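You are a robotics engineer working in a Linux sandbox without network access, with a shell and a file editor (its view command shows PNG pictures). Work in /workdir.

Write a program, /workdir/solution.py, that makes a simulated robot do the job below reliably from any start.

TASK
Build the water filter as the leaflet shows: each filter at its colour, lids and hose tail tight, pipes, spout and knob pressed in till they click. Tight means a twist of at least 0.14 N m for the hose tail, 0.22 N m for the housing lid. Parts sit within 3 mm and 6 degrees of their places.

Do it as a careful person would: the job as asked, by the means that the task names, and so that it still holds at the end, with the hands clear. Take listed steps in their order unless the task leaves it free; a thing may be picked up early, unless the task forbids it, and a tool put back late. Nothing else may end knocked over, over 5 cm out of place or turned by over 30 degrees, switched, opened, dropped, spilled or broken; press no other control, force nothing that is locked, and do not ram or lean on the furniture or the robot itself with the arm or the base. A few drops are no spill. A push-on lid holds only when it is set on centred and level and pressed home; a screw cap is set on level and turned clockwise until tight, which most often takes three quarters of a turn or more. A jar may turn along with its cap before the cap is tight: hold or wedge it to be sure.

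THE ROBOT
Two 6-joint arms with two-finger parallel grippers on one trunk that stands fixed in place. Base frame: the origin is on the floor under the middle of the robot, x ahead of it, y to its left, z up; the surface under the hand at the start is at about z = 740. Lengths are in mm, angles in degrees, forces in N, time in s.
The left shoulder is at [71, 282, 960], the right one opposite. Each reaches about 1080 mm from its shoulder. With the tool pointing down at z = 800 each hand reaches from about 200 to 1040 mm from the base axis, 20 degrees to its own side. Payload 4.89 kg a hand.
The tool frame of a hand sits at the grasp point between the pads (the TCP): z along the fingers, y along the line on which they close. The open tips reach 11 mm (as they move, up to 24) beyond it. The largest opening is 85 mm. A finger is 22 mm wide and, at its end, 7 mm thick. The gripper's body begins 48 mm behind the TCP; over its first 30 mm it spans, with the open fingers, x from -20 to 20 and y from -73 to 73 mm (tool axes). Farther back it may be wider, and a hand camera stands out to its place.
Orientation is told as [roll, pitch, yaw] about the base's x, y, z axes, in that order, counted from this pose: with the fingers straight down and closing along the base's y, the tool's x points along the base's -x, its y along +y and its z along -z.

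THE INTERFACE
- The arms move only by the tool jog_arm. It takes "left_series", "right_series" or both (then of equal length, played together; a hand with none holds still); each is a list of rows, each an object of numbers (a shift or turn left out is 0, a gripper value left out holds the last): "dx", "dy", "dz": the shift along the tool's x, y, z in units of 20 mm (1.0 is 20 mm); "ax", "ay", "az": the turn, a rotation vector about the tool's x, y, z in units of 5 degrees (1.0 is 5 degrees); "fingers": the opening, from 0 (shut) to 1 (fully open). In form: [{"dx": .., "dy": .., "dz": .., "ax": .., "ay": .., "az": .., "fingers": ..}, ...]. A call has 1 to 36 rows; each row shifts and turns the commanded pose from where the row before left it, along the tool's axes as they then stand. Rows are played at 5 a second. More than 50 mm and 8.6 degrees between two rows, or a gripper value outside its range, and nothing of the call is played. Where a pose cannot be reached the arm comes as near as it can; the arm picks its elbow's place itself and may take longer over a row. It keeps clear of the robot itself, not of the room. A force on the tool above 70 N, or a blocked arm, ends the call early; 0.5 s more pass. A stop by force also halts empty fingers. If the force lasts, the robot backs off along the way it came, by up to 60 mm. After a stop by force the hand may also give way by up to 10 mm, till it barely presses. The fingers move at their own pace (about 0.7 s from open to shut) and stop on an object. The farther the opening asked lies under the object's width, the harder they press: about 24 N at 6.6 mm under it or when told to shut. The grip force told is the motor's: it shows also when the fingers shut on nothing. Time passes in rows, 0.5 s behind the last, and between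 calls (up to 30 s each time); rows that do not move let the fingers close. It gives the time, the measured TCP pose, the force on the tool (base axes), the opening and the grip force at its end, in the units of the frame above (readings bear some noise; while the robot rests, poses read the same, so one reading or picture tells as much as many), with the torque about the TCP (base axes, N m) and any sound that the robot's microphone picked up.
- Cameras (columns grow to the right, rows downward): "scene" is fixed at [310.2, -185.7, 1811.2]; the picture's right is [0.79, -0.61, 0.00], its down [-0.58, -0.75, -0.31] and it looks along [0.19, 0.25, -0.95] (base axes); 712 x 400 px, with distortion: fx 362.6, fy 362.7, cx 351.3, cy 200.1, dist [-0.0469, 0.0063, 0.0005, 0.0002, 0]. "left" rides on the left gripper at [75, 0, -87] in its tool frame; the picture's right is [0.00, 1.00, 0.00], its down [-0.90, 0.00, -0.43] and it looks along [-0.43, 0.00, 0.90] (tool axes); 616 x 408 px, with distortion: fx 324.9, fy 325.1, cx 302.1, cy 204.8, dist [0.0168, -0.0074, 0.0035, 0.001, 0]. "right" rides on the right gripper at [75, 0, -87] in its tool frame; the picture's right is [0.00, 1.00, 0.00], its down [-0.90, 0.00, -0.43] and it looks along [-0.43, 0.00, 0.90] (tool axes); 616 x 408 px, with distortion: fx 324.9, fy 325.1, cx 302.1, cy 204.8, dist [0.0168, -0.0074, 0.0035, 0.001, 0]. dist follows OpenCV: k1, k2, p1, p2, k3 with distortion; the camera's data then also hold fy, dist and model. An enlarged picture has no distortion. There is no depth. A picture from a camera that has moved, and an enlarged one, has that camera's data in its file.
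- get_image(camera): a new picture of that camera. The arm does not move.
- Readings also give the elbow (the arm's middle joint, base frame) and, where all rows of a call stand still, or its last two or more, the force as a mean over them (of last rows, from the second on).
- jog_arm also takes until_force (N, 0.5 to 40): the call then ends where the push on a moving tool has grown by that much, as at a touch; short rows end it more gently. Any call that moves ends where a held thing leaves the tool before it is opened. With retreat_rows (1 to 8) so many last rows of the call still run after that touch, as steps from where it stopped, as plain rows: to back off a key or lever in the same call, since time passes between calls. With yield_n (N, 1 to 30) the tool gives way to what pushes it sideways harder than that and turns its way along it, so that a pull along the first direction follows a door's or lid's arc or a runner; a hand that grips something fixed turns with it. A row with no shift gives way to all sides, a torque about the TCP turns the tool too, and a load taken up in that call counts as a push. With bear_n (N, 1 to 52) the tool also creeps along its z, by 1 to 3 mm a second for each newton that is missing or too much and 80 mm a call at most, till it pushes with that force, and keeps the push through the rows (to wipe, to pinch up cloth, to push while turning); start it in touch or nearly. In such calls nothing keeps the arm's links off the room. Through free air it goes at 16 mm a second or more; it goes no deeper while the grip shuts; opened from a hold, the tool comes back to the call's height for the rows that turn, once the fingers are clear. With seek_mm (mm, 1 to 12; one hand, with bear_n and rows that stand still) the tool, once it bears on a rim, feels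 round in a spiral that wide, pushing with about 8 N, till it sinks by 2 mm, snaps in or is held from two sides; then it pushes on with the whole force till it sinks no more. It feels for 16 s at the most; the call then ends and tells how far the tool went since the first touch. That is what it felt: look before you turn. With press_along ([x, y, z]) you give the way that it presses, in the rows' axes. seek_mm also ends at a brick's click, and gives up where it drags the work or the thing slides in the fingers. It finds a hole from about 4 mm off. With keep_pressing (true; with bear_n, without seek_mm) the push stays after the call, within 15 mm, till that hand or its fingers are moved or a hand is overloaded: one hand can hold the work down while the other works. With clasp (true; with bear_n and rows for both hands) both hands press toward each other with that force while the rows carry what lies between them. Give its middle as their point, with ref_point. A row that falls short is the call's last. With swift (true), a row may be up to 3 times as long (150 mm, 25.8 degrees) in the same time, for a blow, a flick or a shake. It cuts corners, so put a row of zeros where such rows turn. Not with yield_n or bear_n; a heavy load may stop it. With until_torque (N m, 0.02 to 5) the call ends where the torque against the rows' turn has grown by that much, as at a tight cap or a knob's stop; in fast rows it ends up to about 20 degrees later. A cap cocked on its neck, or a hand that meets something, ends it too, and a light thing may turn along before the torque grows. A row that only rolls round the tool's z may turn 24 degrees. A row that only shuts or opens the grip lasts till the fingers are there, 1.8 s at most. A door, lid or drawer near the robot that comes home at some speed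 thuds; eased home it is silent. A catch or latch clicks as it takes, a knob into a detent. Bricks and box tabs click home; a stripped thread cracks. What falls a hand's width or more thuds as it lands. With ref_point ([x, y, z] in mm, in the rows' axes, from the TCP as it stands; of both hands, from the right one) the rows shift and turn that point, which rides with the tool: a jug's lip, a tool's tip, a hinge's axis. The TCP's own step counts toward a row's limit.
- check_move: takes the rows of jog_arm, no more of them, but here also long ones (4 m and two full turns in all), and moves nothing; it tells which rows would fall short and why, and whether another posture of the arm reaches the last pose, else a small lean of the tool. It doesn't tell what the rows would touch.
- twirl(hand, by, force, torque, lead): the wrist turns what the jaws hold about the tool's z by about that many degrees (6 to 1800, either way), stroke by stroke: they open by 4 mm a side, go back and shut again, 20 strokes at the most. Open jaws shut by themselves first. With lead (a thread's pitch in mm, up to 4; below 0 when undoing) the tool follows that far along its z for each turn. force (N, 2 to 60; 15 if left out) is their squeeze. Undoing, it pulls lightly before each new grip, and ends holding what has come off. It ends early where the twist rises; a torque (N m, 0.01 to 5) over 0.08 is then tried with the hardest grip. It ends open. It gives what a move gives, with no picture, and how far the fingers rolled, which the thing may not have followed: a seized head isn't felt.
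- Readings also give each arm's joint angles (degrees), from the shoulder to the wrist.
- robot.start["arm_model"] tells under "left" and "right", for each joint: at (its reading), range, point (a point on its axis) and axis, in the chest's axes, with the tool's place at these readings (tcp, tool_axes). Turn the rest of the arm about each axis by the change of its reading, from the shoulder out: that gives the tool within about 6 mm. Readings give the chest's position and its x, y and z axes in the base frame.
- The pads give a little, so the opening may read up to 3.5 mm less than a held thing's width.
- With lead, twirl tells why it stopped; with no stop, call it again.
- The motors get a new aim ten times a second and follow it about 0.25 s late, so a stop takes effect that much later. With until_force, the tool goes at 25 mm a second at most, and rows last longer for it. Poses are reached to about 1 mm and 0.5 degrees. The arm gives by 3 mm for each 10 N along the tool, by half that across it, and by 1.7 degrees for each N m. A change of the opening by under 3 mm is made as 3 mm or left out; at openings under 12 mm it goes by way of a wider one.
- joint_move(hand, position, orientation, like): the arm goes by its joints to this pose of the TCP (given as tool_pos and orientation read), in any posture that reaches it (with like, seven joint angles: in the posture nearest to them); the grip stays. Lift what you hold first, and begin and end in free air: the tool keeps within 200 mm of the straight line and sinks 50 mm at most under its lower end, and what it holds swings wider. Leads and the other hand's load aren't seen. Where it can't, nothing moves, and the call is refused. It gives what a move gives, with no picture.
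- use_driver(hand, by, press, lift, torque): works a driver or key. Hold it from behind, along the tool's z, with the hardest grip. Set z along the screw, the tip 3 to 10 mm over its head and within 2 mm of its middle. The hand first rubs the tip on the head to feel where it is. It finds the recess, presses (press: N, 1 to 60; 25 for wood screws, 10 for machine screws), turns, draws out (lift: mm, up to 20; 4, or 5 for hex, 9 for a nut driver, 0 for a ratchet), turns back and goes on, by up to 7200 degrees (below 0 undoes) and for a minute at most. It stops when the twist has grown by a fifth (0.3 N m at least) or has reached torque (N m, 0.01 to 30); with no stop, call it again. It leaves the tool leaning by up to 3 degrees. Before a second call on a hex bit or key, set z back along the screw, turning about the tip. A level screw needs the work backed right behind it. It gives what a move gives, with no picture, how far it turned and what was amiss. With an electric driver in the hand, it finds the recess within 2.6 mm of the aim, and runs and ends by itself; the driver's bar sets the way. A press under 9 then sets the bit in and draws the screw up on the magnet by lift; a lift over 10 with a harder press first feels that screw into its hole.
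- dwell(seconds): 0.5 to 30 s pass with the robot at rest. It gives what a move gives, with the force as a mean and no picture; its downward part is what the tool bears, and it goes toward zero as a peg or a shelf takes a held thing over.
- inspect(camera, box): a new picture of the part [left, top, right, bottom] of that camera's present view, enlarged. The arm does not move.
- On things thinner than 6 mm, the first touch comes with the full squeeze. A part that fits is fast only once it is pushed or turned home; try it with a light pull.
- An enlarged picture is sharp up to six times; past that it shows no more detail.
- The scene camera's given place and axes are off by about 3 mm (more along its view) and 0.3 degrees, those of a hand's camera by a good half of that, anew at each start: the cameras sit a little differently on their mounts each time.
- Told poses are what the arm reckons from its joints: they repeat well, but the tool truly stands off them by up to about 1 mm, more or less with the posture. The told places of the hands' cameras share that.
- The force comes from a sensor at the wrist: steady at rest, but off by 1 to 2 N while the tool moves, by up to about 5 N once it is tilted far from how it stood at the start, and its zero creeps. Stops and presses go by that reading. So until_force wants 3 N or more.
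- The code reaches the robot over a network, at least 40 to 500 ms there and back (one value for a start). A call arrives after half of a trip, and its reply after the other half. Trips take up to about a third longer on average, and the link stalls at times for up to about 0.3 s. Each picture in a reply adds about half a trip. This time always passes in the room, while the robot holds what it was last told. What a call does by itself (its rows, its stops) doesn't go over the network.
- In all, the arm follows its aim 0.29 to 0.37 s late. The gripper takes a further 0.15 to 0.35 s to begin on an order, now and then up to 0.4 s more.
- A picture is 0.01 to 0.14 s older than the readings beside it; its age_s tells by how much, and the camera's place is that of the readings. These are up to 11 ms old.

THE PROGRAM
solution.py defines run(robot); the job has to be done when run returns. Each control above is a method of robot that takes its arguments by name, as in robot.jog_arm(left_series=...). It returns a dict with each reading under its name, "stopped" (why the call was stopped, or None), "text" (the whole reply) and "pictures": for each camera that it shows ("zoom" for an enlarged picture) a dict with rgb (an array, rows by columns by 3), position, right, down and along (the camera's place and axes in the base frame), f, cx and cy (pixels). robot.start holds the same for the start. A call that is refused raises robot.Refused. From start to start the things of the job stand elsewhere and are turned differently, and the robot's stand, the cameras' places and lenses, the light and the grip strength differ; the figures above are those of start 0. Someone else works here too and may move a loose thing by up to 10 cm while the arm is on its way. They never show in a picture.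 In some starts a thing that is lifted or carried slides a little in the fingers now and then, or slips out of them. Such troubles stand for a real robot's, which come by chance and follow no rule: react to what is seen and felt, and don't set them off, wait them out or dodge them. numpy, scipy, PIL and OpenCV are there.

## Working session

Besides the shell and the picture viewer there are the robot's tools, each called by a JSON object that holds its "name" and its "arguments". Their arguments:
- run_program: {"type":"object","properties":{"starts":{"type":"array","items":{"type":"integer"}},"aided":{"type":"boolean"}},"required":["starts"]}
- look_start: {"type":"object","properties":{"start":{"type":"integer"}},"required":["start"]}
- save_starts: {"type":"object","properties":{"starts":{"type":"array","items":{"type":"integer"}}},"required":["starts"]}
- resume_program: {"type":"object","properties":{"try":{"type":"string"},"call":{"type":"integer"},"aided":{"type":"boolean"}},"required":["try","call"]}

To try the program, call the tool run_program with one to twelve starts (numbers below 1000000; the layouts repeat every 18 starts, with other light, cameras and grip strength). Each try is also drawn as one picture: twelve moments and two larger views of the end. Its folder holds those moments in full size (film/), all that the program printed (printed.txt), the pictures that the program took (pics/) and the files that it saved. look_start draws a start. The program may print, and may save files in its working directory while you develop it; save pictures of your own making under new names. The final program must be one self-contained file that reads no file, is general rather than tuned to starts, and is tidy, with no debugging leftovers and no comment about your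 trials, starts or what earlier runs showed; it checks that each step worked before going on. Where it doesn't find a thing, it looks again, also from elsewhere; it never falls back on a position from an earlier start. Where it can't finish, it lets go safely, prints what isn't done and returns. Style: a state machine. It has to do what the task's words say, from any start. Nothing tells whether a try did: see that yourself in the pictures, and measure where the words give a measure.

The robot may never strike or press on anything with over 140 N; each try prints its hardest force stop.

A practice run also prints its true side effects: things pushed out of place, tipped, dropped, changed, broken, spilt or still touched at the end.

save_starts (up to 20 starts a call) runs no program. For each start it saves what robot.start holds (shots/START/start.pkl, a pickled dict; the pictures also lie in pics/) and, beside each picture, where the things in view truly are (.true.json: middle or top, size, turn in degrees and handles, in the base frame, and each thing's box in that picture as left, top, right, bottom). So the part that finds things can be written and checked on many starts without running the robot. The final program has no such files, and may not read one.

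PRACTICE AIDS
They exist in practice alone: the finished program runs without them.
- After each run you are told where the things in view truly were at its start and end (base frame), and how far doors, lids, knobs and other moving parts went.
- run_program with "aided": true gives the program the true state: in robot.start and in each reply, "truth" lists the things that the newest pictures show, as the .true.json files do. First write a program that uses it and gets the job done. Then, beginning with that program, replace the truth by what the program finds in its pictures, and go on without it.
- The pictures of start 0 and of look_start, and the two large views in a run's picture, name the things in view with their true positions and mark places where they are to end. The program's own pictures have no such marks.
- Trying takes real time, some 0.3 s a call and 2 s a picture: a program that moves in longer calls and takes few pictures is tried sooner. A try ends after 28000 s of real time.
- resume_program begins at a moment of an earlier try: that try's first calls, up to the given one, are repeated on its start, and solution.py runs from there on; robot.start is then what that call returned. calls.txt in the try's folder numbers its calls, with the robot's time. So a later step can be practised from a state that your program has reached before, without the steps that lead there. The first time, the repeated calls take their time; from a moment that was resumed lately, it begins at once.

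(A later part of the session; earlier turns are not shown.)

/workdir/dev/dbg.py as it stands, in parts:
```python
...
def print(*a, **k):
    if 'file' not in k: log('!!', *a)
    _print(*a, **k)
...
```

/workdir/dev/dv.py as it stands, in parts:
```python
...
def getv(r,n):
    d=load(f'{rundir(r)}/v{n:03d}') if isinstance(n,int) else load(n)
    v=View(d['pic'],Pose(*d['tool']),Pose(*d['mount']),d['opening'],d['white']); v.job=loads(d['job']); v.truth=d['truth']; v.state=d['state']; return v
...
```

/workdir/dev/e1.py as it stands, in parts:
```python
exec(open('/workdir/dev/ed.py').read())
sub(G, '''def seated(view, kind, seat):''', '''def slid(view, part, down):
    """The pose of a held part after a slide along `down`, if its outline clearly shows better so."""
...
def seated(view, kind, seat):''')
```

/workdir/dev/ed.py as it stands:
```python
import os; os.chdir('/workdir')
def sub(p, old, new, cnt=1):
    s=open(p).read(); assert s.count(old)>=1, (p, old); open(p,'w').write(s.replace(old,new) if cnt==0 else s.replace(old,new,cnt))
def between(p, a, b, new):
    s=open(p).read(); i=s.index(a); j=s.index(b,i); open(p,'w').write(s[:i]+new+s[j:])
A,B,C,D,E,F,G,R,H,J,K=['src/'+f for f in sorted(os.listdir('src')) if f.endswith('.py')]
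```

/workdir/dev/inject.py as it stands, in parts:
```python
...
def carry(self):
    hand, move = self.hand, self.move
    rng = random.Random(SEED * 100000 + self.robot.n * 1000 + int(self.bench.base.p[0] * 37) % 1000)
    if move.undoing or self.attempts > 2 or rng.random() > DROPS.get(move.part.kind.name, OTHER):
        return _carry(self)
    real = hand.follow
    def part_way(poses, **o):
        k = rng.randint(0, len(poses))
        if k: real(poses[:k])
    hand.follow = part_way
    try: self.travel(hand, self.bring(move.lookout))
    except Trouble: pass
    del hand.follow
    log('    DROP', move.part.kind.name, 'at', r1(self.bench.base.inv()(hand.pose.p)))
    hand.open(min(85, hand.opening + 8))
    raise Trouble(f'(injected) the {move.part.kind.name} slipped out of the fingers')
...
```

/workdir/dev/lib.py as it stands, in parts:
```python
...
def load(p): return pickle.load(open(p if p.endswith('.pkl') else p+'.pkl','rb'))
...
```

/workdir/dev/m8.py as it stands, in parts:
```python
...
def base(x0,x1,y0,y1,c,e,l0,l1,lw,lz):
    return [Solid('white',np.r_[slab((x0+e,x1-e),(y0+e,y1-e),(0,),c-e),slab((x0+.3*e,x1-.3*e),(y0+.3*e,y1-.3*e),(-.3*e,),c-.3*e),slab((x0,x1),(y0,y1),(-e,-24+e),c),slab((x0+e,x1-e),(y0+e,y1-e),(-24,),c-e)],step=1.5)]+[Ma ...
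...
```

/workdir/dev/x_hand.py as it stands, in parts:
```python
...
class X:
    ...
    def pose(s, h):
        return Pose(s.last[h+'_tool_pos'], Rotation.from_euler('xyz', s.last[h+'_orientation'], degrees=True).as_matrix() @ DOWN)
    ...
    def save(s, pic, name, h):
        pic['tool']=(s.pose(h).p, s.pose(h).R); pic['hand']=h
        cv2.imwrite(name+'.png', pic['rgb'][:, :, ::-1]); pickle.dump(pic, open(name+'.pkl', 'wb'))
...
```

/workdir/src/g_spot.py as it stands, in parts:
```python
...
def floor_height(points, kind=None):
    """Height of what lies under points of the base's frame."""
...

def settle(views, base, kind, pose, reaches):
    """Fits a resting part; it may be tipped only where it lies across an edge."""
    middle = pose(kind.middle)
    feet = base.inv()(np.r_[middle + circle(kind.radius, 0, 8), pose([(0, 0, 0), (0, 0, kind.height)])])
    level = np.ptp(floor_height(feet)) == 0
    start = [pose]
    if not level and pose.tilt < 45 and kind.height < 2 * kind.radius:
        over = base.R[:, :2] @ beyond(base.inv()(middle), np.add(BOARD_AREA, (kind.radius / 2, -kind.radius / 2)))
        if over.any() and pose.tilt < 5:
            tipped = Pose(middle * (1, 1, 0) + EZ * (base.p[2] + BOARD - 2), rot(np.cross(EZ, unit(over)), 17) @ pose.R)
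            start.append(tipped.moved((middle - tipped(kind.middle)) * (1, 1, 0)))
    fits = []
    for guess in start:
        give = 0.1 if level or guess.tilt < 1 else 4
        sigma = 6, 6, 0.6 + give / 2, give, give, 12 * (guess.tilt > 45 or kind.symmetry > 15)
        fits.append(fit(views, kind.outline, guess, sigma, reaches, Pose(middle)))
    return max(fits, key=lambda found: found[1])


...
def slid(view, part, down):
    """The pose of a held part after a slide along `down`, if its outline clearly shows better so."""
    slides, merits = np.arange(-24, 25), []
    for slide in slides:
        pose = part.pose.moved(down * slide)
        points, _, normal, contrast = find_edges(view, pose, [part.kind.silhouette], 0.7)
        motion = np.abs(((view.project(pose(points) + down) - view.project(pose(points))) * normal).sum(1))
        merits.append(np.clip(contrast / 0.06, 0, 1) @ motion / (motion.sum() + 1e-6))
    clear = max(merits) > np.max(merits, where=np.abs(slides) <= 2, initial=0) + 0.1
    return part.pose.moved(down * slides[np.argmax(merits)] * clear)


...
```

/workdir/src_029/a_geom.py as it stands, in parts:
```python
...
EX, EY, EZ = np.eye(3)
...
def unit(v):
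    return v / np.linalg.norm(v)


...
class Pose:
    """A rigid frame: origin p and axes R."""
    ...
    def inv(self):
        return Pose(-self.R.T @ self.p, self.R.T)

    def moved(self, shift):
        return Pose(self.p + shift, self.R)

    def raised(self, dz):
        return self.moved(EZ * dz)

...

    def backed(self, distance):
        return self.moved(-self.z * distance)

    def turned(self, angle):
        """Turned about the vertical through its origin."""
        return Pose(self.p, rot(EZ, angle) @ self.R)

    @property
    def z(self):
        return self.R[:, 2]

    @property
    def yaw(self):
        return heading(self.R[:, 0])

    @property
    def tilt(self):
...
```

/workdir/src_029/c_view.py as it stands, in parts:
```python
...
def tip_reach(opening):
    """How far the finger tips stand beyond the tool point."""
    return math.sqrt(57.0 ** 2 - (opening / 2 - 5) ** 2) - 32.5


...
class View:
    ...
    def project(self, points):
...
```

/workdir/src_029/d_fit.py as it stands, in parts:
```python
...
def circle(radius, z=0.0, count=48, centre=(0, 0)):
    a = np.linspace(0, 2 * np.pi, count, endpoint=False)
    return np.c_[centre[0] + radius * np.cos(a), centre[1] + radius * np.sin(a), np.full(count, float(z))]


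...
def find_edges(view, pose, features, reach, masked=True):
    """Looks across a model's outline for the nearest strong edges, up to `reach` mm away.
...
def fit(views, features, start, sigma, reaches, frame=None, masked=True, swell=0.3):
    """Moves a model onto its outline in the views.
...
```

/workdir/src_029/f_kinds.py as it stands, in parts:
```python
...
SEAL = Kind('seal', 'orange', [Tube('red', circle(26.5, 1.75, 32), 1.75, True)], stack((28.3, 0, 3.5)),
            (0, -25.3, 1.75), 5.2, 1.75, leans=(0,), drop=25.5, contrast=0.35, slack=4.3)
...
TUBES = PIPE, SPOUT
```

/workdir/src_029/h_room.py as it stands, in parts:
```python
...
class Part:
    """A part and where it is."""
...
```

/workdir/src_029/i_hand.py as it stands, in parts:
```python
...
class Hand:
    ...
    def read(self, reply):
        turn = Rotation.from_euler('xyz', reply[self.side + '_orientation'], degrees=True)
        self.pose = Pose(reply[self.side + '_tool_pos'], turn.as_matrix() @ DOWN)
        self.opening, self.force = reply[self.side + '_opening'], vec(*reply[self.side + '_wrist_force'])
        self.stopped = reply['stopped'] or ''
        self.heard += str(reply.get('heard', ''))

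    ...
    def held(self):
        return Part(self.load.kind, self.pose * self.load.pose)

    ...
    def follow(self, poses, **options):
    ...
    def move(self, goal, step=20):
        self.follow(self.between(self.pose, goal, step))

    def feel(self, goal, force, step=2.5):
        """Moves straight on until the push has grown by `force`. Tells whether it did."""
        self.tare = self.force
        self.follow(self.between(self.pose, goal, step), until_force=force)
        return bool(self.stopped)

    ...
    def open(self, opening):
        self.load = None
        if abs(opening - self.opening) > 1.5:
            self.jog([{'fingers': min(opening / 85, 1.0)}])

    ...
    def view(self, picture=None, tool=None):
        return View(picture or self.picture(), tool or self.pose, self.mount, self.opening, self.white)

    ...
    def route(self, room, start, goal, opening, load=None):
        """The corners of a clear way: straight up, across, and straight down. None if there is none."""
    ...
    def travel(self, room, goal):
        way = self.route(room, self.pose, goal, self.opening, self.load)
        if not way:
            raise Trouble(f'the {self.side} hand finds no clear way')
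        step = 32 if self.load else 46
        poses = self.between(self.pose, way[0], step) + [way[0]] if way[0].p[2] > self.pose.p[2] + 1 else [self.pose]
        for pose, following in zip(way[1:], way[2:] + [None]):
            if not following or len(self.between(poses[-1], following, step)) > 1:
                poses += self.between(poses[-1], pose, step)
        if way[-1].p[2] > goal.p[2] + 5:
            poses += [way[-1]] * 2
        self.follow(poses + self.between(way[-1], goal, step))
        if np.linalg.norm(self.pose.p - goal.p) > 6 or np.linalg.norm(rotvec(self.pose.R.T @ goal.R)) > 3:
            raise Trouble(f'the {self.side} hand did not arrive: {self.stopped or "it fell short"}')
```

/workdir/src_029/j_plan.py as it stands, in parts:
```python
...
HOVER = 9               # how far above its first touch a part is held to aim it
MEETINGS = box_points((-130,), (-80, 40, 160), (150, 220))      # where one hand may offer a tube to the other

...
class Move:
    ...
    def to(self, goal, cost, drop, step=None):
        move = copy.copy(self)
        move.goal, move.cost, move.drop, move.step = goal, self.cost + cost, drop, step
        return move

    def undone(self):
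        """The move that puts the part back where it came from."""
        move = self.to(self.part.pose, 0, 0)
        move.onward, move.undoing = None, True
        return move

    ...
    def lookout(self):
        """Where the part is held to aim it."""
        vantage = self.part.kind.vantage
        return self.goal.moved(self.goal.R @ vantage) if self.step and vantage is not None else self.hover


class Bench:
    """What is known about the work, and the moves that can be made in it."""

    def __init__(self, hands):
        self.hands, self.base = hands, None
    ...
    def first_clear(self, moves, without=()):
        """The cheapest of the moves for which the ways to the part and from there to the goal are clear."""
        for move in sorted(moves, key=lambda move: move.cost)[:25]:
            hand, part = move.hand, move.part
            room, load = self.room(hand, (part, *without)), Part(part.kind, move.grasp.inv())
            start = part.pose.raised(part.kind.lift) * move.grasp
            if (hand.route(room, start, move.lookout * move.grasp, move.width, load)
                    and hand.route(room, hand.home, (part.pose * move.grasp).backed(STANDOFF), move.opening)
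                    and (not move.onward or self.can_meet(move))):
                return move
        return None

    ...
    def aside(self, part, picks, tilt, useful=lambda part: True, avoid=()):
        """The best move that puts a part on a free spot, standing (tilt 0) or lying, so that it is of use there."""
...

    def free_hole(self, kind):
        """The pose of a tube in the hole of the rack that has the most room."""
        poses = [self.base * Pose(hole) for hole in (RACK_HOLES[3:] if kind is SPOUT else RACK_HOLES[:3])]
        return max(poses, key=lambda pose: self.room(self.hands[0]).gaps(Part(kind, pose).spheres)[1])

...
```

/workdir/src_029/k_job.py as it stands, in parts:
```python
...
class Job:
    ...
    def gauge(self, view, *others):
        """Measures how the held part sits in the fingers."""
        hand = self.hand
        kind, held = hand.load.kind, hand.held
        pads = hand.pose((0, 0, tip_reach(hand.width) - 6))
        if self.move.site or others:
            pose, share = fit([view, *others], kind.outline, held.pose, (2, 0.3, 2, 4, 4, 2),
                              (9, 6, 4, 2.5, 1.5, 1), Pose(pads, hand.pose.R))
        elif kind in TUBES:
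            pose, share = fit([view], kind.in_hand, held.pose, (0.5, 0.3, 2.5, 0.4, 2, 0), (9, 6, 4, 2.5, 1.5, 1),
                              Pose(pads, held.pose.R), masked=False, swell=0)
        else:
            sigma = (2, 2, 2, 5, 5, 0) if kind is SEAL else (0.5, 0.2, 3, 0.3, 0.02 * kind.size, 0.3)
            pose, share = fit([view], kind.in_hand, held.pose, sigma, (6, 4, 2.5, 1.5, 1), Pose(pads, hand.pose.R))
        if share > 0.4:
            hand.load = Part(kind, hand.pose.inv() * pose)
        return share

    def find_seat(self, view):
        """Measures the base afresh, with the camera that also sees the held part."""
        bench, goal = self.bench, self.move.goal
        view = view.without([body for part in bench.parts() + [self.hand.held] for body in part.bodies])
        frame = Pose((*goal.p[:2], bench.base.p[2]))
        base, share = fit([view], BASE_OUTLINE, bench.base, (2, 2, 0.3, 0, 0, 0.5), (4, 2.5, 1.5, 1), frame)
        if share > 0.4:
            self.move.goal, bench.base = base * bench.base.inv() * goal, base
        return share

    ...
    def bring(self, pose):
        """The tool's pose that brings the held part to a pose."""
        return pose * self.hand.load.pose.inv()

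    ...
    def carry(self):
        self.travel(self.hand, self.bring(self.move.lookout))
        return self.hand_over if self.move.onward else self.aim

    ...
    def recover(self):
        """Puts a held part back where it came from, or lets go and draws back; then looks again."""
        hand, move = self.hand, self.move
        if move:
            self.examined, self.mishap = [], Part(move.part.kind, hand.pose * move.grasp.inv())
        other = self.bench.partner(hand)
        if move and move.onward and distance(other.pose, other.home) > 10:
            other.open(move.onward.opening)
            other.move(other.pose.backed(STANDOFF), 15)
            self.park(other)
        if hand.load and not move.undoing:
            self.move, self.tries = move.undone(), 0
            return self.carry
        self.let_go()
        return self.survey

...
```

```bash
cd /workdir && cat > dev/w8.py <<'EOF'
exec(open('/workdir/dev/dv.py').read())
import collections, time
out=pickle.load(open('/workdir/dev/held.pkl','rb'))
part=int(sys.argv[1])
res=[]
rng=np.random.default_rng(part)
def gfit(v,h,kind,pose):
    pads = h.pose((0, 0, tip_reach(h.width) - 6))
    sigma = (2, 2, 2, 5, 5, 0) if kind is SEAL else (0.5, 0.2, 3, 0.3, 0.02 * kind.size, 0.3)
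    return fit([v], kind.in_hand, pose, sigma, (6, 4, 2.5, 1.5, 1), Pose(pads, h.pose.R))
for k,o in enumerate(out):
    if k%2!=part or o['st']!='AIM' or o['kind'] in ('seal','link pipe','spout'): continue
    v=getv(None,o['f']); h=v.job.hand; kind=h.load.kind; y=h.pose.R[:,1]
    down=unit(-EZ+y*y[2])
    true=h.held.pose.raised(-o['off'][2])
    for s in (0,rng.uniform(3,8),rng.uniform(8,20)):
        prior=true.moved(-down*s)
        t=time.time(); p1=slid(v,Part(kind,prior),down); t=time.time()-t
        a,sa=gfit(v,h,kind,prior); b,sb=gfit(v,h,kind,p1) if np.linalg.norm(p1.p-prior.p)>0 else (a,sa)
        res.append((o,s,(p1.p-prior.p)@down,a(kind.middle)-o['centre'],sa,b(kind.middle)-o['centre'],sb,t))
pickle.dump(res,open(f'/workdir/dev/slid{part}.pkl','wb'))
EOF
(OMP_NUM_THREADS=1 timeout 560 python3 dev/w8.py 0 & OMP_NUM_THREADS=1 timeout 560 python3 dev/w8.py 1; wait)
cat > dev/w9.py <<'EOF'
import pickle,numpy as np,collections
res=sum((pickle.load(open(f'/workdir/dev/slid{p}.pkl','rb')) for p in (0,1)),[])
g=collections.defaultdict(list)
for r in res: g[r[0]['kind'],abs(r[0]['lean'])>40,0 if r[1]==0 else 1 if r[1]<8 else 2].append(r)
for k,r in sorted(g.items()):
    ea=np.array([np.linalg.norm(x[3]) for x in r]); eb=np.array([np.linalg.norm(x[5]) for x in r])
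    print(k,len(r),'old bad',(ea>2.5).sum(),'new bad',(eb>2.5).sum(),'worse',(eb>ea+1.5).sum(),'max',ea.max().round(1),eb.max().round(1),'t',np.mean([x[7] for x in r]).round(2))
for x in res:
    if np.linalg.norm(x[5])>np.linalg.norm(x[3])+1.5: print(x[0]['f'][14:],x[0]['kind'],x[0]['lean'],round(x[1],1),round(x[2]),x[3].round(1),round(x[4],2),x[5].round(1),round(x[6],2))
EOF
python3 dev/w9.py
```

```text
('carbon filter', False, 0) 38 old bad 0 new bad 0 worse 0 max 1.9 1.9 t 0.06
('carbon filter', False, 1) 38 old bad 19 new bad 0 worse 0 max 7.3 2.0 t 0.05
('carbon filter', False, 2) 38 old bad 38 new bad 0 worse 0 max 18.6 1.9 t 0.05
('carbon filter', True, 0) 2 old bad 0 new bad 0 worse 0 max 1.7 1.7 t 0.04
('carbon filter', True, 1) 2 old bad 1 new bad 0 worse 0 max 4.8 1.8 t 0.04
('carbon filter', True, 2) 2 old bad 1 new bad 0 worse 0 max 14.3 1.8 t 0.04
('drip cup', False, 0) 52 old bad 1 new bad 6 worse 6 max 2.8 18.6 t 0.04
('drip cup', False, 1) 52 old bad 3 new bad 25 worse 26 max 4.3 23.4 t 0.04
('drip cup', False, 2) 52 old bad 48 new bad 31 worse 5 max 18.8 23.4 t 0.04
('hose tail', False, 0) 50 old bad 0 new bad 0 worse 0 max 2.0 2.0 t 0.06
('hose tail', False, 1) 50 old bad 0 new bad 0 worse 0 max 1.8 2.1 t 0.06
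('hose tail', False, 2) 50 old bad 38 new bad 0 worse 0 max 16.6 2.1 t 0.05
('hose tail', True, 0) 46 old bad 2 new bad 2 worse 0 max 11.1 11.1 t 0.06
('hose tail', True, 1) 46 old bad 46 new bad 13 worse 0 max 13.0 6.9 t 0.06
('hose tail', True, 2) 46 old bad 46 new bad 7 worse 0 max 21.7 8.2 t 0.06
('housing', False, 0) 181 old bad 2 new bad 2 worse 0 max 3.2 3.2 t 0.08
('housing', False, 1) 181 old bad 137 new bad 2 worse 0 max 8.5 3.2 t 0.08
('housing', False, 2) 181 old bad 181 new bad 3 worse 0 max 18.8 12.8 t 0.08
('housing', True, 0) 40 old bad 5 new bad 5 worse 0 max 3.5 3.5 t 0.08
('housing', True, 1) 40 old bad 31 new bad 8 worse 0 max 8.3 6.0 t 0.08
('housing', True, 2) 40 old bad 40 new bad 3 worse 0 max 19.9 3.4 t 0.08
('knob', False, 0) 50 old bad 0 new bad 0 worse 0 max 2.5 2.5 t 0.05
('knob', False, 1) 50 old bad 0 new bad 1 worse 0 max 2.3 2.5 t 0.04
('knob', False, 2) 50 old bad 25 new bad 1 worse 0 max 23.5 2.5 t 0.04
('knob', True, 0) 1 old bad 0 new bad 0 worse 0 max 1.9 1.9 t 0.05
('knob', True, 1) 1 old bad 1 new bad 0 worse 0 max 9.6 1.8 t 0.05
('knob', True, 2) 1 old bad 1 new bad 0 worse 0 max 9.6 1.4 t 0.05
('lid', False, 0) 96 old bad 0 new bad 0 worse 0 max 2.2 2.2 t 0.06
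('lid', False, 1) 96 old bad 10 new bad 0 worse 0 max 7.3 2.2 t 0.05
('lid', False, 2) 96 old bad 94 new bad 6 worse 6 max 24.9 32.9 t 0.05
('lid', True, 0) 2 old bad 0 new bad 0 worse 0 max 1.5 1.5 t 0.05
('lid', True, 1) 2 old bad 2 new bad 1 worse 0 max 7.4 7.4 t 0.05
('lid', True, 2) 2 old bad 2 new bad 1 worse 0 max 17.7 4.5 t 0.05
('mineral filter', False, 0) 51 old bad 0 new bad 0 worse 0 max 2.1 2.1 t 0.05
('mineral filter', False, 1) 51 old bad 9 new bad 0 worse 0 max 10.0 2.2 t 0.05
('mineral filter', False, 2) 51 old bad 51 new bad 0 worse 0 max 19.6 2.2 t 0.05
('sediment filter', False, 0) 46 old bad 0 new bad 0 worse 0 max 1.8 1.8 t 0.05
('sediment filter', False, 1) 46 old bad 14 new bad 0 worse 0 max 8.1 2.0 t 0.05
('sediment filter', False, 2) 46 old bad 45 new bad 0 worse 0 max 19.5 1.8 t 0.05
('sediment filter', True, 0) 2 old bad 0 new bad 0 worse 0 max 1.3 1.3 t 0.05
('sediment filter', True, 1) 2 old bad 1 new bad 0 worse 0 max 5.2 1.9 t 0.04
('sediment filter', True, 2) 2 old bad 2 new bad 1 worse 0 max 13.1 11.7 t 0.04
017_start237/v030.pkl drip cup 0 6.0 -14 [-1.3 -0.   0.3] 0.36 [-1.3 -0.1 16.2] 0.28
017_start243/v030.pkl drip cup 0 6.4 -11 [-0.3  0.2  0.5] 0.33 [-0.2  0.2 16.6] 0.22
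025_start307/v030.pkl drip cup 0 5.1 -12 [-1.3  0.6  0.4] 0.31 [-1.3  0.5 16.2] 0.25
025_start314/v030.pkl drip cup 0 0 -19 [-0.6  0.1 -0.1] 0.35 [-0.8 -0.  17.3] 0.29
025_start314/v030.pkl drip cup 0 5.6 -13 [-0.7  0.   0.4] 0.34 [-0.8 -0.  17.3] 0.28
025_start314/v030.pkl drip cup 0 9.1 -10 [-1.  -0.1  4. ] 0.23 [-0.8 -0.  17.3] 0.29
025_start322/v030.pkl drip cup 0 0 -20 [0.3 0.2 0.4] 0.34 [ 0.1  0.1 18.2] 0.3
025_start322/v030.pkl drip cup 0 4.0 -16 [0.2 0.2 0.7] 0.33 [ 0.1  0.1 18.2] 0.3
026_start327/v030.pkl drip cup 0 3.2 -14 [-0.3 -0.4 -0.6] 0.47 [-0.2 -0.4 15.8] 0.28
026_start334/v030.pkl drip cup 0 4.7 -11 [ 0.1 -0.2  0.2] 0.38 [ 0.1 -0.2 14. ] 0.26
026_start341/v030.pkl drip cup 0 7.9 11 [-0.7 -0.2 -0.1] 0.34 [-0.4 -0.2 -2.2] 0.41
027_start350/v030.pkl drip cup 0 7.7 -11 [0.1 0.1 0.2] 0.34 [ 0.2  0.1 17.4] 0.26
027_start355/v030.pkl drip cup 0 3.7 -13 [-0.4 -0.8 -0. ] 0.31 [-0.4 -0.8 15.7] 0.25
027_start355/v030.pkl drip cup 0 8.2 -9 [-0.4 -0.8  7.8] 0.14 [-0.4 -0.8 15.7] 0.25
027_start357/v030.pkl drip cup 0 5.2 -13 [-1.   0.2  1.1] 0.33 [-1.1  0.3 16.8] 0.29
027_start358/v030.pkl drip cup 0 0 -18 [-2.6 -0.8  0.6] 0.28 [-2.8 -0.7 16.6] 0.26
027_start358/v030.pkl drip cup 0 6.1 -12 [-2.7 -0.8  3.2] 0.29 [-2.8 -0.7 16.6] 0.26
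017_start235/v030.pkl drip cup 0 5.6 -12 [0.8 0.5 0.2] 0.34 [ 1.   0.6 16.4] 0.33
021_start262/v371.pkl lid 0 16.6 -17 [-0.4 -0.5 20.5] 0.27 [-1.  -0.9 32.5] 0.39
021_start275/v030.pkl drip cup 0 4.1 -14 [-1.1 -0.8  0.7] 0.34 [-1.2 -0.8 16.8] 0.24
021_start275/v298.pkl lid 0 11.8 -21 [-0.1 -0.1  7. ] 0.39 [ 0.2 -0.3 32.1] 0.53
025_start308/v330.pkl lid 0 17.4 -16 [ 0.7  0.3 19.1] 0.29 [ 0.   0.8 32.9] 0.6
025_start309/v030.pkl drip cup 0 4.5 -13 [-0.8 -0.1 -0.1] 0.46 [-0.8 -0.1 15.8] 0.28
025_start312/v258.pkl lid 0 14.8 -19 [-0.5  0.3 14.7] 0.3 [-0.6  0.3 32.2] 0.5
025_start313/v030.pkl drip cup 0 3.8 -15 [-1.  -0.1  0. ] 0.35 [-1.  -0.2 17.7] 0.29
025_start317/v030.pkl drip cup 0 0 -20 [-1.   0.1  0.3] 0.32 [-1.3  0.1 18.3] 0.27
025_start317/v030.pkl drip cup 0 3.6 -16 [-1.1  0.   0.5] 0.32 [-1.3  0.1 18.3] 0.27
025_start320/v030.pkl drip cup 0 0 -22 [-0.5 -0.1 -1. ] 0.39 [-0.6 -0.1 18.6] 0.2
025_start320/v030.pkl drip cup 0 3.3 -18 [-0.5 -0.1  0.8] 0.31 [-0.6 -0.1 18.2] 0.21
025_start320/v030.pkl drip cup 0 10.0 -12 [-0.3 -0.1 16.3] 0.27 [-0.6 -0.1 18.5] 0.21
026_start326/v030.pkl drip cup 0 4.4 8 [-0.5  0.3 -0.6] 0.39 [-0.4  0.3 -2.6] 0.48
026_start327/v495.pkl lid 0 13.1 -21 [-0.   0.  14.1] 0.28 [-0.4  0.2 32.8] 0.51
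026_start333/v030.pkl drip cup 0 0 -19 [-0.5  0.3  0.3] 0.31 [-0.7  0.2 17.3] 0.25
026_start333/v030.pkl drip cup 0 3.8 -15 [-0.6  0.2  0.6] 0.3 [-0.7  0.2 17.3] 0.24
026_start339/v030.pkl drip cup 0 6.1 -12 [-1.2 -0.4  2.4] 0.22 [-1.2 -0.4 16.8] 0.24
026_start340/v030.pkl drip cup 0 4.6 -12 [-0.8 -0.7  0.3] 0.35 [-0.8 -0.8 15.1] 0.32
027_start345/v030.pkl drip cup 0 5.1 -12 [-0.   0.1  0.9] 0.26 [ 0.1  0.1 15.1] 0.28
027_start346/v030.pkl drip cup 0 6.6 -12 [-0.5 -0.4  1.1] 0.26 [-0.6 -0.4 16.5] 0.24
027_start353/v028.pkl drip cup 0 4.2 -15 [-0.9  0.1  0.3] 0.41 [-1.   0.1 14.4] 0.32
027_start353/v028.pkl drip cup 0 8.4 -11 [-0.8  0.1 13.5] 0.3 [-1.   0.1 15.1] 0.25
027_start355/v451.pkl lid 0 10.5 -21 [-0.3 -1.4  5.4] 0.33 [-0.4 -1.4 27.8] 0.4
027_start356/v030.pkl drip cup 0 6.8 -17 [-0.1  0.7  0.1] 0.49 [ 0.1  0.6 23.4] 0.32
027_start356/v030.pkl drip cup 0 9.9 -14 [-0.2  0.7  6. ] 0.21 [ 0.1  0.6 23.4] 0.33
```

```bash
cd /workdir && sed -i 's/slides, merits = np.arange(-24, 25), \[\]/slides, merits = np.arange(-2, 25), []/' src/g_spot.py && (OMP_NUM_THREADS=1 timeout 560 python3 dev/w8.py 0 & OMP_NUM_THREADS=1 timeout 560 python3 dev/w8.py 1; wait); cat >> dev/w9.py <<'EOF'
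print('choose by share')
for k,r in sorted(g.items()):
    eb=np.array([np.linalg.norm(x[5]) for x in r]); ec=np.array([np.linalg.norm(x[5] if x[6]>x[4] else x[3]) for x in r])
    if (eb>2.5).sum()!=(ec>2.5).sum(): print(k,len(r),(eb>2.5).sum(),(ec>2.5).sum())
print('shares at 0:', {k[0]:np.percentile([x[4] for x in r],(2,10,50)).round(2).tolist() for k,r in g.items() if k[2]==0 and not k[1]})
EOF
python3 dev/w9.py | grep -v "new bad 0 worse 0"
```

```text
('drip cup', False, 0) 52 old bad 1 new bad 1 worse 0 max 2.8 2.8 t 0.02
('drip cup', False, 1) 52 old bad 3 new bad 3 worse 4 max 4.3 2.8 t 0.02
('drip cup', False, 2) 52 old bad 48 new bad 21 worse 0 max 18.8 18.0 t 0.02
('hose tail', True, 0) 46 old bad 2 new bad 2 worse 0 max 11.1 11.1 t 0.03
('hose tail', True, 1) 46 old bad 46 new bad 13 worse 0 max 13.0 6.9 t 0.03
('hose tail', True, 2) 46 old bad 46 new bad 7 worse 0 max 21.7 8.2 t 0.03
('housing', False, 0) 181 old bad 2 new bad 2 worse 0 max 3.2 3.2 t 0.04
('housing', False, 1) 181 old bad 137 new bad 2 worse 0 max 8.5 3.2 t 0.04
('housing', False, 2) 181 old bad 181 new bad 3 worse 0 max 18.8 12.8 t 0.04
('housing', True, 0) 40 old bad 5 new bad 5 worse 0 max 3.5 3.5 t 0.05
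('housing', True, 1) 40 old bad 31 new bad 8 worse 0 max 8.3 6.0 t 0.04
('housing', True, 2) 40 old bad 40 new bad 3 worse 0 max 19.9 3.4 t 0.04
('knob', False, 1) 50 old bad 0 new bad 1 worse 0 max 2.3 2.5 t 0.02
('knob', False, 2) 50 old bad 25 new bad 1 worse 0 max 23.5 2.5 t 0.02
('lid', True, 1) 2 old bad 2 new bad 1 worse 0 max 7.4 7.4 t 0.03
('lid', True, 2) 2 old bad 2 new bad 1 worse 0 max 17.7 4.5 t 0.03
('sediment filter', True, 2) 2 old bad 2 new bad 1 worse 0 max 13.1 11.7 t 0.02
026_start341/v030.pkl drip cup 0 7.9 11 [-0.7 -0.2 -0.1] 0.34 [-0.4 -0.2 -2.2] 0.41
027_start350/v030.pkl drip cup 0 7.7 10 [0.1 0.1 0.2] 0.34 [ 0.3  0.1 -2.1] 0.38
017_start235/v030.pkl drip cup 0 5.6 8 [0.8 0.5 0.2] 0.34 [ 1.1  0.5 -2.3] 0.51
026_start326/v030.pkl drip cup 0 4.4 8 [-0.5  0.3 -0.6] 0.39 [-0.4  0.3 -2.6] 0.48
choose by share
('hose tail', True, 1) 46 13 17
('housing', False, 1) 181 2 25
('housing', False, 2) 181 3 10
('housing', True, 1) 40 8 11
('housing', True, 2) 40 3 10
('lid', True, 1) 2 1 2
shares at 0: {'mineral filter': [0.86, 0.87, 0.9], 'lid': [0.73, 0.76, 0.85], 'drip cup': [0.31, 0.34, 0.43], 'knob': [0.77, 0.81, 0.86], 'hose tail': [0.76, 0.77, 0.82], 'housing': [0.28, 0.35, 0.48], 'sediment filter': [0.8, 0.85, 0.91], 'carbon filter': [0.84, 0.86, 0.89]}
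```

```bash
cd /workdir && cat > dev/e2.py <<'EOF'
exec(open('/workdir/dev/ed.py').read())
between(G, 'def slid(view, part, down):', 'def seated(view', '''def slid(view, part, across):
    """The pose of a part that may have slid down between pads that close along `across`."""
    down, slides, merits = unit(across * across[2] - EZ), np.arange(-2, 25), []
    for slide in slides:
        pose = part.pose.moved(down * slide)
        points, _, normal, contrast = find_edges(view, pose, [part.kind.silhouette], 0.7)
        motion = np.abs(((view.project(pose(points) + down) - view.project(pose(points))) * normal).sum(1))
        merits.append(np.clip(contrast / 0.06, 0, 1) @ motion / (motion.sum() + 1e-6))
    return part.pose.moved(down * slides[np.argmax(merits)]) if max(merits) > max(merits[:5]) + 0.1 else part.pose


''')
sub(G, '''def settle(views, base, kind, pose, reaches):
    """Fits a resting part; it may be tipped only where it lies across an edge."""
    middle = pose(kind.middle)
    feet = base.inv()(np.r_[middle + circle(kind.radius, 0, 8), pose([(0, 0, 0), (0, 0, kind.height)])])
    level = np.ptp(floor_height(feet)) == 0
    start = [pose]
''', '''def on_one_level(base, kind, pose):
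    """Whether all that lies under a part is of one height."""
    feet = np.r_[pose(kind.middle) + circle(kind.radius, 0, 8), pose([(0, 0, 0), (0, 0, kind.height)])]
    return np.ptp(floor_height(base.inv()(feet))) == 0


def settle(views, base, kind, pose, reaches):
    """Fits a resting part; it may be tipped only where it lies across an edge."""
    middle, level, start = pose(kind.middle), on_one_level(base, kind, pose), [pose]
''')
between(K, '        kind, held = hand.load.kind, hand.held\n        pads', '    def find_seat', '''        kind, start = hand.load.kind, hand.held.pose
        pads = hand.pose((0, 0, tip_reach(hand.width) - 6))
        if self.move.site or others:
            pose, share = fit([view, *others], kind.outline, start, (2, 0.3, 2, 4, 4, 2),
                              (9, 6, 4, 2.5, 1.5, 1), Pose(pads, hand.pose.R))
        elif kind in TUBES:
            pose, share = fit([view], kind.in_hand, start, (0.5, 0.3, 2.5, 0.4, 2, 0), (9, 6, 4, 2.5, 1.5, 1),
                              Pose(pads, start.R), masked=False, swell=0)
        else:
            start = start if kind is SEAL else slid(view, hand.held, hand.pose.R[:, 1])
            sigma = (2, 2, 2, 5, 5, 0) if kind is SEAL else (0.5, 0.2, 3, 0.3, 0.02 * kind.size, 0.3)
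            pose, share = fit([view], kind.in_hand, start, sigma, (6, 4, 2.5, 1.5, 1), Pose(pads, hand.pose.R))
        hand.load = Part(kind, hand.pose.inv() * (pose if share > 0.4 else start))
        return share

''')
between(J, '    def undone(self):', '    @property\n    def hover', '')
sub(J, '''        return self.goal.moved(self.goal.R @ vantage) if self.step and vantage is not None else self.hover
''', '''        return self.goal.moved(self.goal.R @ vantage) if self.step and vantage is not None else self.hover

    @property
    def arrival(self):
        """Where the part is carried to: clear of its seat even if it has slid in the fingers."""
        return self.lookout.raised(SLIDE * bool(self.step and self.part.kind not in (SEAL, *TUBES)))
''')
sub(J, '''MEETINGS = ''', '''SLIDE = 15              # how much higher it is brought before the first look
MEETINGS = ''')
sub(J, 'hand.route(room, start, move.lookout * move.grasp, move.width, load)', 'hand.route(room, start, move.arrival * move.grasp, move.width, load)')
sub(K, '''        self.travel(self.hand, self.bring(self.move.lookout))
        return self.hand_over''', '''        self.travel(self.hand, self.bring(self.move.arrival))
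        return self.hand_over''')
sub(J, '''    def free_hole(self, kind):''', '''    def undo(self, move):
        """The move that puts a held part down again: where it came from, unless that was across an edge."""
        part, back = move.part, move.to(move.part.pose, 0, 0)
        if part.kind not in TUBES and not on_one_level(self.base, part.kind, part.pose):
            bench = copy.copy(self)
            bench.loose = self.loose + [part]
            back = bench.aside(part, [move], 90 * round(part.pose.tilt / 90)) or back
        back.onward, back.undoing = None, True
        return back

    def free_hole(self, kind):''')
sub(K, 'self.move, self.tries = move.undone(), 0', 'self.move, self.tries = self.bench.undo(move), 0')
sub(K, '"""Puts a held part back where it came from, or lets go and draws back; then looks again."""', '"""Puts a held part down again, or lets go and draws back; then looks again."""')
sub(H, '''        self.follow(poses + self.between(way[-1], goal, step))
''', '''        self.follow(poses + self.between(way[-1], goal, step))
        if not self.stopped and 4 < np.linalg.norm(self.pose.p - goal.p) < 20:
            self.feel(goal, 4)
''')
EOF
python3 dev/e2.py; sed -i 's/self.bring(move.lookout))$/self.bring(move.arrival))/' dev/inject.py; grep -n arrival dev/inject.py; diff -r src src_029 | head -120; for s in 357 358; do ls -d runs/*start$s; done
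```

```text
13:    try: self.travel(hand, self.bring(move.arrival))
diff -r src/g_spot.py src_029/g_spot.py
101,106d100
< def on_one_level(base, kind, pose):
<     """Whether all that lies under a part is of one height."""
<     feet = np.r_[pose(kind.middle) + circle(kind.radius, 0, 8), pose([(0, 0, 0), (0, 0, kind.height)])]
<     return np.ptp(floor_height(base.inv()(feet))) == 0
< 
< 
109c103,106
<     middle, level, start = pose(kind.middle), on_one_level(base, kind, pose), [pose]
---
>     middle = pose(kind.middle)
>     feet = base.inv()(np.r_[middle + circle(kind.radius, 0, 8), pose([(0, 0, 0), (0, 0, kind.height)])])
>     level = np.ptp(floor_height(feet)) == 0
>     start = [pose]
311,321d307
< 
< 
< def slid(view, part, across):
<     """The pose of a part that may have slid down between pads that close along `across`."""
<     down, slides, merits = unit(across * across[2] - EZ), np.arange(-2, 25), []
<     for slide in slides:
<         pose = part.pose.moved(down * slide)
<         points, _, normal, contrast = find_edges(view, pose, [part.kind.silhouette], 0.7)
<         motion = np.abs(((view.project(pose(points) + down) - view.project(pose(points))) * normal).sum(1))
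<         merits.append(np.clip(contrast / 0.06, 0, 1) @ motion / (motion.sum() + 1e-6))
<     return part.pose.moved(down * slides[np.argmax(merits)]) if max(merits) > max(merits[:5]) + 0.1 else part.pose
diff -r src/i_hand.py src_029/i_hand.py
155,156d154
<         if not self.stopped and 4 < np.linalg.norm(self.pose.p - goal.p) < 20:
<             self.feel(goal, 4)
diff -r src/j_plan.py src_029/j_plan.py
7d6
< SLIDE = 15              # how much higher it is brought before the first look
42a42,47
>     def undone(self):
>         """The move that puts the part back where it came from."""
>         move = self.to(self.part.pose, 0, 0)
>         move.onward, move.undoing = None, True
>         return move
> 
55,59d59
<     @property
<     def arrival(self):
<         """Where the part is carried to: clear of its seat even if it has slid in the fingers."""
<         return self.lookout.raised(SLIDE * bool(self.step and self.part.kind not in (SEAL, *TUBES)))
< 
142c142
<             if (hand.route(room, start, move.arrival * move.grasp, move.width, load)
---
>             if (hand.route(room, start, move.lookout * move.grasp, move.width, load)
227,236d226
< 
<     def undo(self, move):
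<         """The move that puts a held part down again: where it came from, unless that was across an edge."""
<         part, back = move.part, move.to(move.part.pose, 0, 0)
<         if part.kind not in TUBES and not on_one_level(self.base, part.kind, part.pose):
<             bench = copy.copy(self)
<             bench.loose = self.loose + [part]
<             back = bench.aside(part, [move], 90 * round(part.pose.tilt / 90)) or back
<         back.onward, back.undoing = None, True
<         return back
diff -r src/k_job.py src_029/k_job.py
127c127
<         kind, start = hand.load.kind, hand.held.pose
---
>         kind, held = hand.load.kind, hand.held
130c130
<             pose, share = fit([view, *others], kind.outline, start, (2, 0.3, 2, 4, 4, 2),
---
>             pose, share = fit([view, *others], kind.outline, held.pose, (2, 0.3, 2, 4, 4, 2),
133,134c133,134
<             pose, share = fit([view], kind.in_hand, start, (0.5, 0.3, 2.5, 0.4, 2, 0), (9, 6, 4, 2.5, 1.5, 1),
<                               Pose(pads, start.R), masked=False, swell=0)
---
>             pose, share = fit([view], kind.in_hand, held.pose, (0.5, 0.3, 2.5, 0.4, 2, 0), (9, 6, 4, 2.5, 1.5, 1),
>                               Pose(pads, held.pose.R), masked=False, swell=0)
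136d135
<             start = start if kind is SEAL else slid(view, hand.held, hand.pose.R[:, 1])
138,139c137,139
<             pose, share = fit([view], kind.in_hand, start, sigma, (6, 4, 2.5, 1.5, 1), Pose(pads, hand.pose.R))
<         hand.load = Part(kind, hand.pose.inv() * (pose if share > 0.4 else start))
---
>             pose, share = fit([view], kind.in_hand, held.pose, sigma, (6, 4, 2.5, 1.5, 1), Pose(pads, hand.pose.R))
>         if share > 0.4:
>             hand.load = Part(kind, hand.pose.inv() * pose)
261c261
<         self.travel(self.hand, self.bring(self.move.arrival))
---
>         self.travel(self.hand, self.bring(self.move.lookout))
382c382
<         """Puts a held part down again, or lets go and draws back; then looks again."""
---
>         """Puts a held part back where it came from, or lets go and draws back; then looks again."""
392c392
<             self.move, self.tries = self.bench.undo(move), 0
---
>             self.move, self.tries = move.undone(), 0
runs/027_start357
runs/027_start358
```

```bash
cd /workdir && cat > dev/w10.py <<'EOF'
exec(open('/workdir/dev/dv.py').read())
out=pickle.load(open('/workdir/dev/held.pkl','rb'))
part=int(sys.argv[1]); n=0
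for k,o in enumerate(out):
    if k%2!=part or o['kind'] in ('seal','link pipe','spout'): continue
    v=getv(None,o['f']); h=v.job.hand; kind=h.load.kind; n+=1
    p1=slid(v,h.held,h.pose.R[:,1]); s=np.linalg.norm(p1.p-h.held.pose.p)
    if s>0 or abs(o['off'][2])>4: print(o['f'][14:],o['kind'],o['st'],o['lean'],'off',o['off'].round(1),'slide',round(s),'after',(p1(kind.middle)-o['centre']).round(1))
print(n)
EOF
(OMP_NUM_THREADS=1 python3 dev/w10.py 0 > dev/o0.txt & OMP_NUM_THREADS=1 python3 dev/w10.py 1 > dev/o1.txt; wait); cat dev/o0.txt dev/o1.txt; for s in 357 358; do grep -n "!!\|DROP\|fallen" runs/027_start$s/log.txt | head -12; done
```

```text
017_start245/v092.pkl housing AIM 0 off [-0.  -0.3  2.7] slide 3 after [-0.  -0.3 -0.3]
017_start248/v030.pkl drip cup AIM 0 off [0.1 0.1 4.1] slide 6 after [ 0.1  0.1 -1.9]
025_start306/v122.pkl housing AIM 0 off [0.  0.3 4.2] slide 5 after [ 0.   0.3 -0.8]
025_start320/v102.pkl housing AIM 0 off [ 0.7 -0.1  4.1] slide 5 after [ 0.7 -0.  -0.9]
026_start331/v173.pkl housing AIM 0 off [-0.5 -0.7 12.6] slide 13 after [-0.5 -0.6 -0.4]
026_start331/v181.pkl housing AIM 0 off [-0.8  0.1 11.7] slide 10 after [-0.8  0.1  1.7]
026_start331/v189.pkl housing AIM 0 off [-1.5  0.4  6.4] slide 6 after [-1.5  0.3  0.4]
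026_start331/v197.pkl housing AIM 0 off [-1.3 -0.1  4.6] slide 4 after [-1.3 -0.1  0.6]
026_start331/v239.pkl housing AIM 0 off [-0.9 -1.2 14.1] slide 13 after [-1.  -1.2  1.1]
026_start331/v251.pkl housing AIM 0 off [-0.5 -0.9 12.4] slide 13 after [-0.5 -0.9 -0.6]
026_start331/v259.pkl housing AIM 0 off [-1.  -1.1 13.1] slide 13 after [-1.  -1.1  0.1]
026_start331/v297.pkl housing AIM 0 off [-1.  -1.2 12.9] slide 11 after [-1.  -1.2  1.9]
026_start331/v301.pkl housing AIM 0 off [-2.5  0.  13.1] slide 11 after [-2.5 -0.   2.1]
026_start331/v314.pkl housing AIM 0 off [-2.7 -0.5  4.1] slide 4 after [-2.7 -0.5  0.1]
026_start331/v322.pkl housing AIM 0 off [-2.6 -0.4  4.1] slide 4 after [-2.6 -0.4  0.1]
026_start339/v164.pkl housing GRASP 0 off [-1.3 -0.2  3.8] slide 4 after [-1.3 -0.2 -0.2]
027_start351/v188.pkl sediment filter AIM 0 off [-1.5 -0.  10.6] slide 9 after [-1.5  0.1  1.6]
661
025_start310/v094.pkl housing AIM 0 off [-1.6 -0.7  3.7] slide 4 after [-1.6 -0.7 -0.3]
025_start320/v096.pkl housing AIM 0 off [-0.1  0.2  5.7] slide 6 after [-0.1  0.2 -0.3]
025_start320/v108.pkl housing AIM 0 off [ 0.3 -0.3  3.8] slide 4 after [ 0.3 -0.3 -0.2]
026_start326/v096.pkl hose tail AIM -110 off [ 4.2  3.2 -6.6] slide 0 after [ 4.2  3.2 -6.6]
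026_start331/v171.pkl housing GRASP 0 off [-0.9 -0.8 12.5] slide 12 after [-1.  -0.9  0.5]
026_start331/v179.pkl housing AIM 0 off [-0.8  0.  10.6] slide 10 after [-0.8 -0.1  0.6]
026_start331/v187.pkl housing AIM 0 off [ 0.  -0.8  8.8] slide 7 after [ 0.  -0.9  1.8]
026_start331/v195.pkl housing AIM 0 off [-1.9  0.8  4.1] slide 4 after [-2.   0.8  0.1]
026_start331/v237.pkl housing GRASP 0 off [-1.  -1.3 13.7] slide 13 after [-1.  -1.3  0.7]
026_start331/v245.pkl housing AIM 0 off [-0.9 -0.7 13.4] slide 13 after [-0.9 -0.7  0.4]
026_start331/v257.pkl housing AIM 0 off [-1.2 -0.6 12.4] slide 13 after [-1.2 -0.6 -0.6]
026_start331/v295.pkl housing GRASP 0 off [-1.6 -0.6 12.2] slide 12 after [-1.6 -0.6  0.2]
026_start331/v299.pkl housing AIM 0 off [-1.8 -1.1 12.1] slide 11 after [-1.9 -1.1  1.1]
026_start331/v308.pkl housing AIM 0 off [-1.2 -0.8  4.6] slide 5 after [-1.2 -0.8 -0.4]
026_start331/v320.pkl housing AIM 0 off [-3.1 -0.7  4.2] slide 4 after [-3.1 -0.7  0.2]
026_start334/v247.pkl housing AIM 0 off [ 0.3 -0.   5.3] slide 6 after [ 0.3 -0.1 -0.7]
026_start336/v136.pkl housing GRASP 0 off [-0.7  0.   3.8] slide 5 after [-0.7 -0.  -1.2]
026_start339/v166.pkl housing AIM 0 off [-1.7 -0.5  3.1] slide 3 after [-1.7 -0.5  0.1]
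026_start339/v196.pkl housing GRASP 0 off [ 0.  -0.3  3.3] slide 4 after [ 0.  -0.3 -0.7]
027_start345/v419.pkl lid AIM 0 off [-1.2 -0.2  4.5] slide 3 after [-1.2 -0.2  1.5]
027_start351/v155.pkl housing AIM -55 off [-0.5 -0.5  5.8] slide 0 after [-0.5 -0.5  5.8]
027_start351/v186.pkl sediment filter AIM 0 off [ 0.1  0.2 10. ] slide 9 after [0.1 0.1 1. ]
030_start401/v159.pkl housing AIM 0 off [-0.1  0.4  5. ] slide 6 after [-0.1  0.4 -1. ]
030_start403/v136.pkl sediment filter AIM 0 off [-0.1 -0.4  4.6] slide 5 after [-0.1 -0.3 -0.4]
658
122:    DROP mineral filter at [-106.8, -149.9, 145.6]
124:!! Trouble: (injected) the mineral filter slipped out of the fingers.
153:    fallen mineral filter 1.38 [-106.6, -149.1, 22.8] tilt 180 err [-1.7, 0.1, 0.0] tilt 179.6/0
203:    DROP housing at [-2.8, 112.3, 185.4]
205:!! Trouble: (injected) the housing slipped out of the fingers.
232:    fallen housing 0.87 [147.8, 99.2, 3.5] tilt 81 err [-0.9, -0.9, -2.1] tilt 80.5/78
323:    fallen housing 0.92 [146.8, 99.5, 4.8] tilt 80 err [-1.7, -0.7, -0.2] tilt 79.7/78
356:    fallen housing 0.89 [146.8, 93.4, 5.2] tilt 80 err [-1.5, -1.0, -0.3] tilt 79.7/78
387:    fallen housing 0.91 [147.1, 92.4, 4.4] tilt 80 err [-1.4, -1.7, -0.5] tilt 79.6/78
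420:    fallen housing 0.87 [146.8, 93.4, 4.7] tilt 80 err [-1.5, -1.0, -0.5] tilt 79.9/78
453:    fallen housing 0.88 [147.2, 93.0, 5.6] tilt 80 err [-1.4, -1.3, 0.4] tilt 79.6/78
486:    fallen housing 0.89 [147.1, 91.0, 4.6] tilt 79 err [-1.5, -2.3, -0.1] tilt 79.3/78
286:    DROP sediment filter at [-41.9, 252.2, 222.1]
288:!! Trouble: (injected) the sediment filter slipped out of the fingers.
317:    fallen sediment filter 1.30 [-41.4, 250.9, 19.2] tilt 180 err [-0.7, -2.5, -3.0] tilt 179.7/0
437:    DROP mineral filter at [25.8, 82.4, 222.9]
439:!! Trouble: (injected) the mineral filter slipped out of the fingers.
467:    fallen mineral filter 1.33 [183.6, 91.6, 13.3] tilt 179 err [-1.3, -2.1, 0.6] tilt 178.7/180
472:!! Trouble: no mineral filter is in sight and in reach.
498:    fallen mineral filter 1.34 [183.5, 92.0, 13.9] tilt 179 err [-1.3, -1.5, 0.7] tilt 179.0/180
503:!! Trouble: no mineral filter is in sight and in reach.
529:    fallen mineral filter 1.35 [183.1, 92.0, 13.9] tilt 179 err [-1.7, -1.9, 0.2] tilt 178.9/180
534:!! Trouble: no mineral filter is in sight and in reach.
560:    fallen mineral filter 1.35 [183.6, 92.0, 13.4] tilt 179 err [-1.4, -1.7, 1.0] tilt 178.9/180
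```

```bash
cd /workdir && ls runs/027_start357/film runs/027_start358/film | head -30; python3 - <<'EOF'
from PIL import Image
import glob
ims=[Image.open(sorted(glob.glob(f'/workdir/runs/027_start{s}/film/*'))[-1]).convert('RGB') for s in (357,358)]
print([i.size for i in ims])
W=Image.new('RGB',(ims[0].width*2,ims[0].height))
for k,i in enumerate(ims): W.paste(i,(k*ims[0].width,0))
W.save('/workdir/dev/v.png')
EOF
```

```text
runs/027_start357/film:
00_0s.png
01_56s.png
02_91s.png
03_148s.png
04_294s.png
05_464s.png
06_698s.png
07_1038s.png
08_1258s.png
09_1580s.png
10_1846s.png
11_2281s.png

runs/027_start358/film:
00_0s.png
01_37s.png
02_74s.png
03_100s.png
04_124s.png
05_246s.png
06_340s.png
07_421s.png
08_526s.png
09_730s.png
10_1072s.png
11_1241s.png
[(640, 400), (640, 400)]
```

View /workdir/dev/v.png

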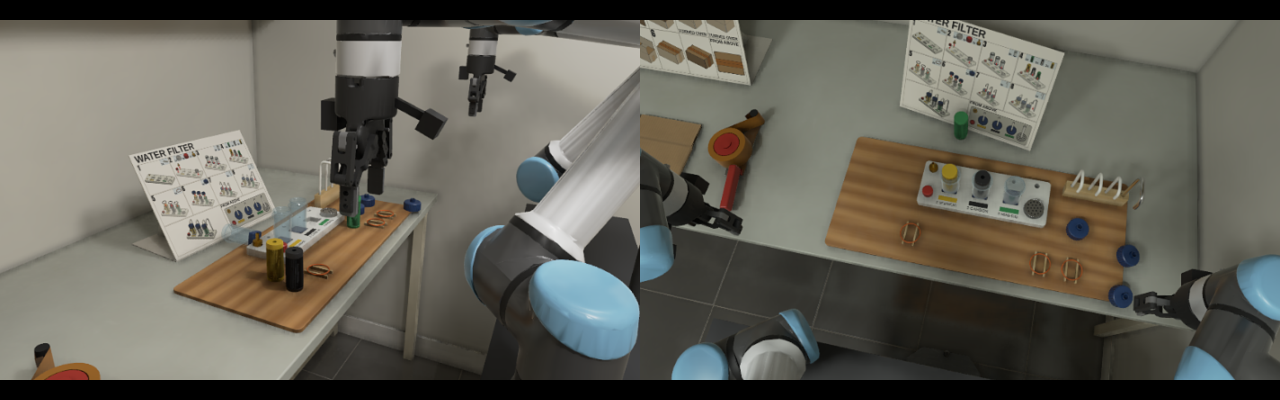

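```bash
cd /workdir && ls shots | head -50 | tr '\n' ' '; ls shots/0 shots/0/pics 2>/dev/null; python3 - <<'EOF'
import json,glob,pickle
for f in sorted(glob.glob('/workdir/shots/*/pics/*scene*.true.json'),key=lambda f:int(f.split('/')[3]))[:20]:
    t=json.load(open(f)); t=t if isinstance(t,list) else t.get('things',t)
    print(f.split('/')[3],[ (x) for x in t if 'leaf' in x['name'] or 'card' in x['name']][:1], [ (x['centre'],x.get('turn')) for x in t if 'base' in x['name']])
EOF
```

```text
0 1 10 11 12 13 14 15 16 17 2 3 4 5 6 7 8 9 shots/0:
pics
start.pkl

shots/0/pics:
000_left.json
000_left.png
000_left.true.json
000_right.json
000_right.png
000_right.true.json
000_scene.json
000_scene.png
000_scene.true.json
0 [] []
1 [] []
2 [] []
3 [] []
4 [] []
5 [] []
6 [] []
7 [] []
8 [] []
9 [] []
10 [] []
11 [] []
12 [] []
13 [] []
14 [] []
15 [] []
16 [] []
17 [] []
```

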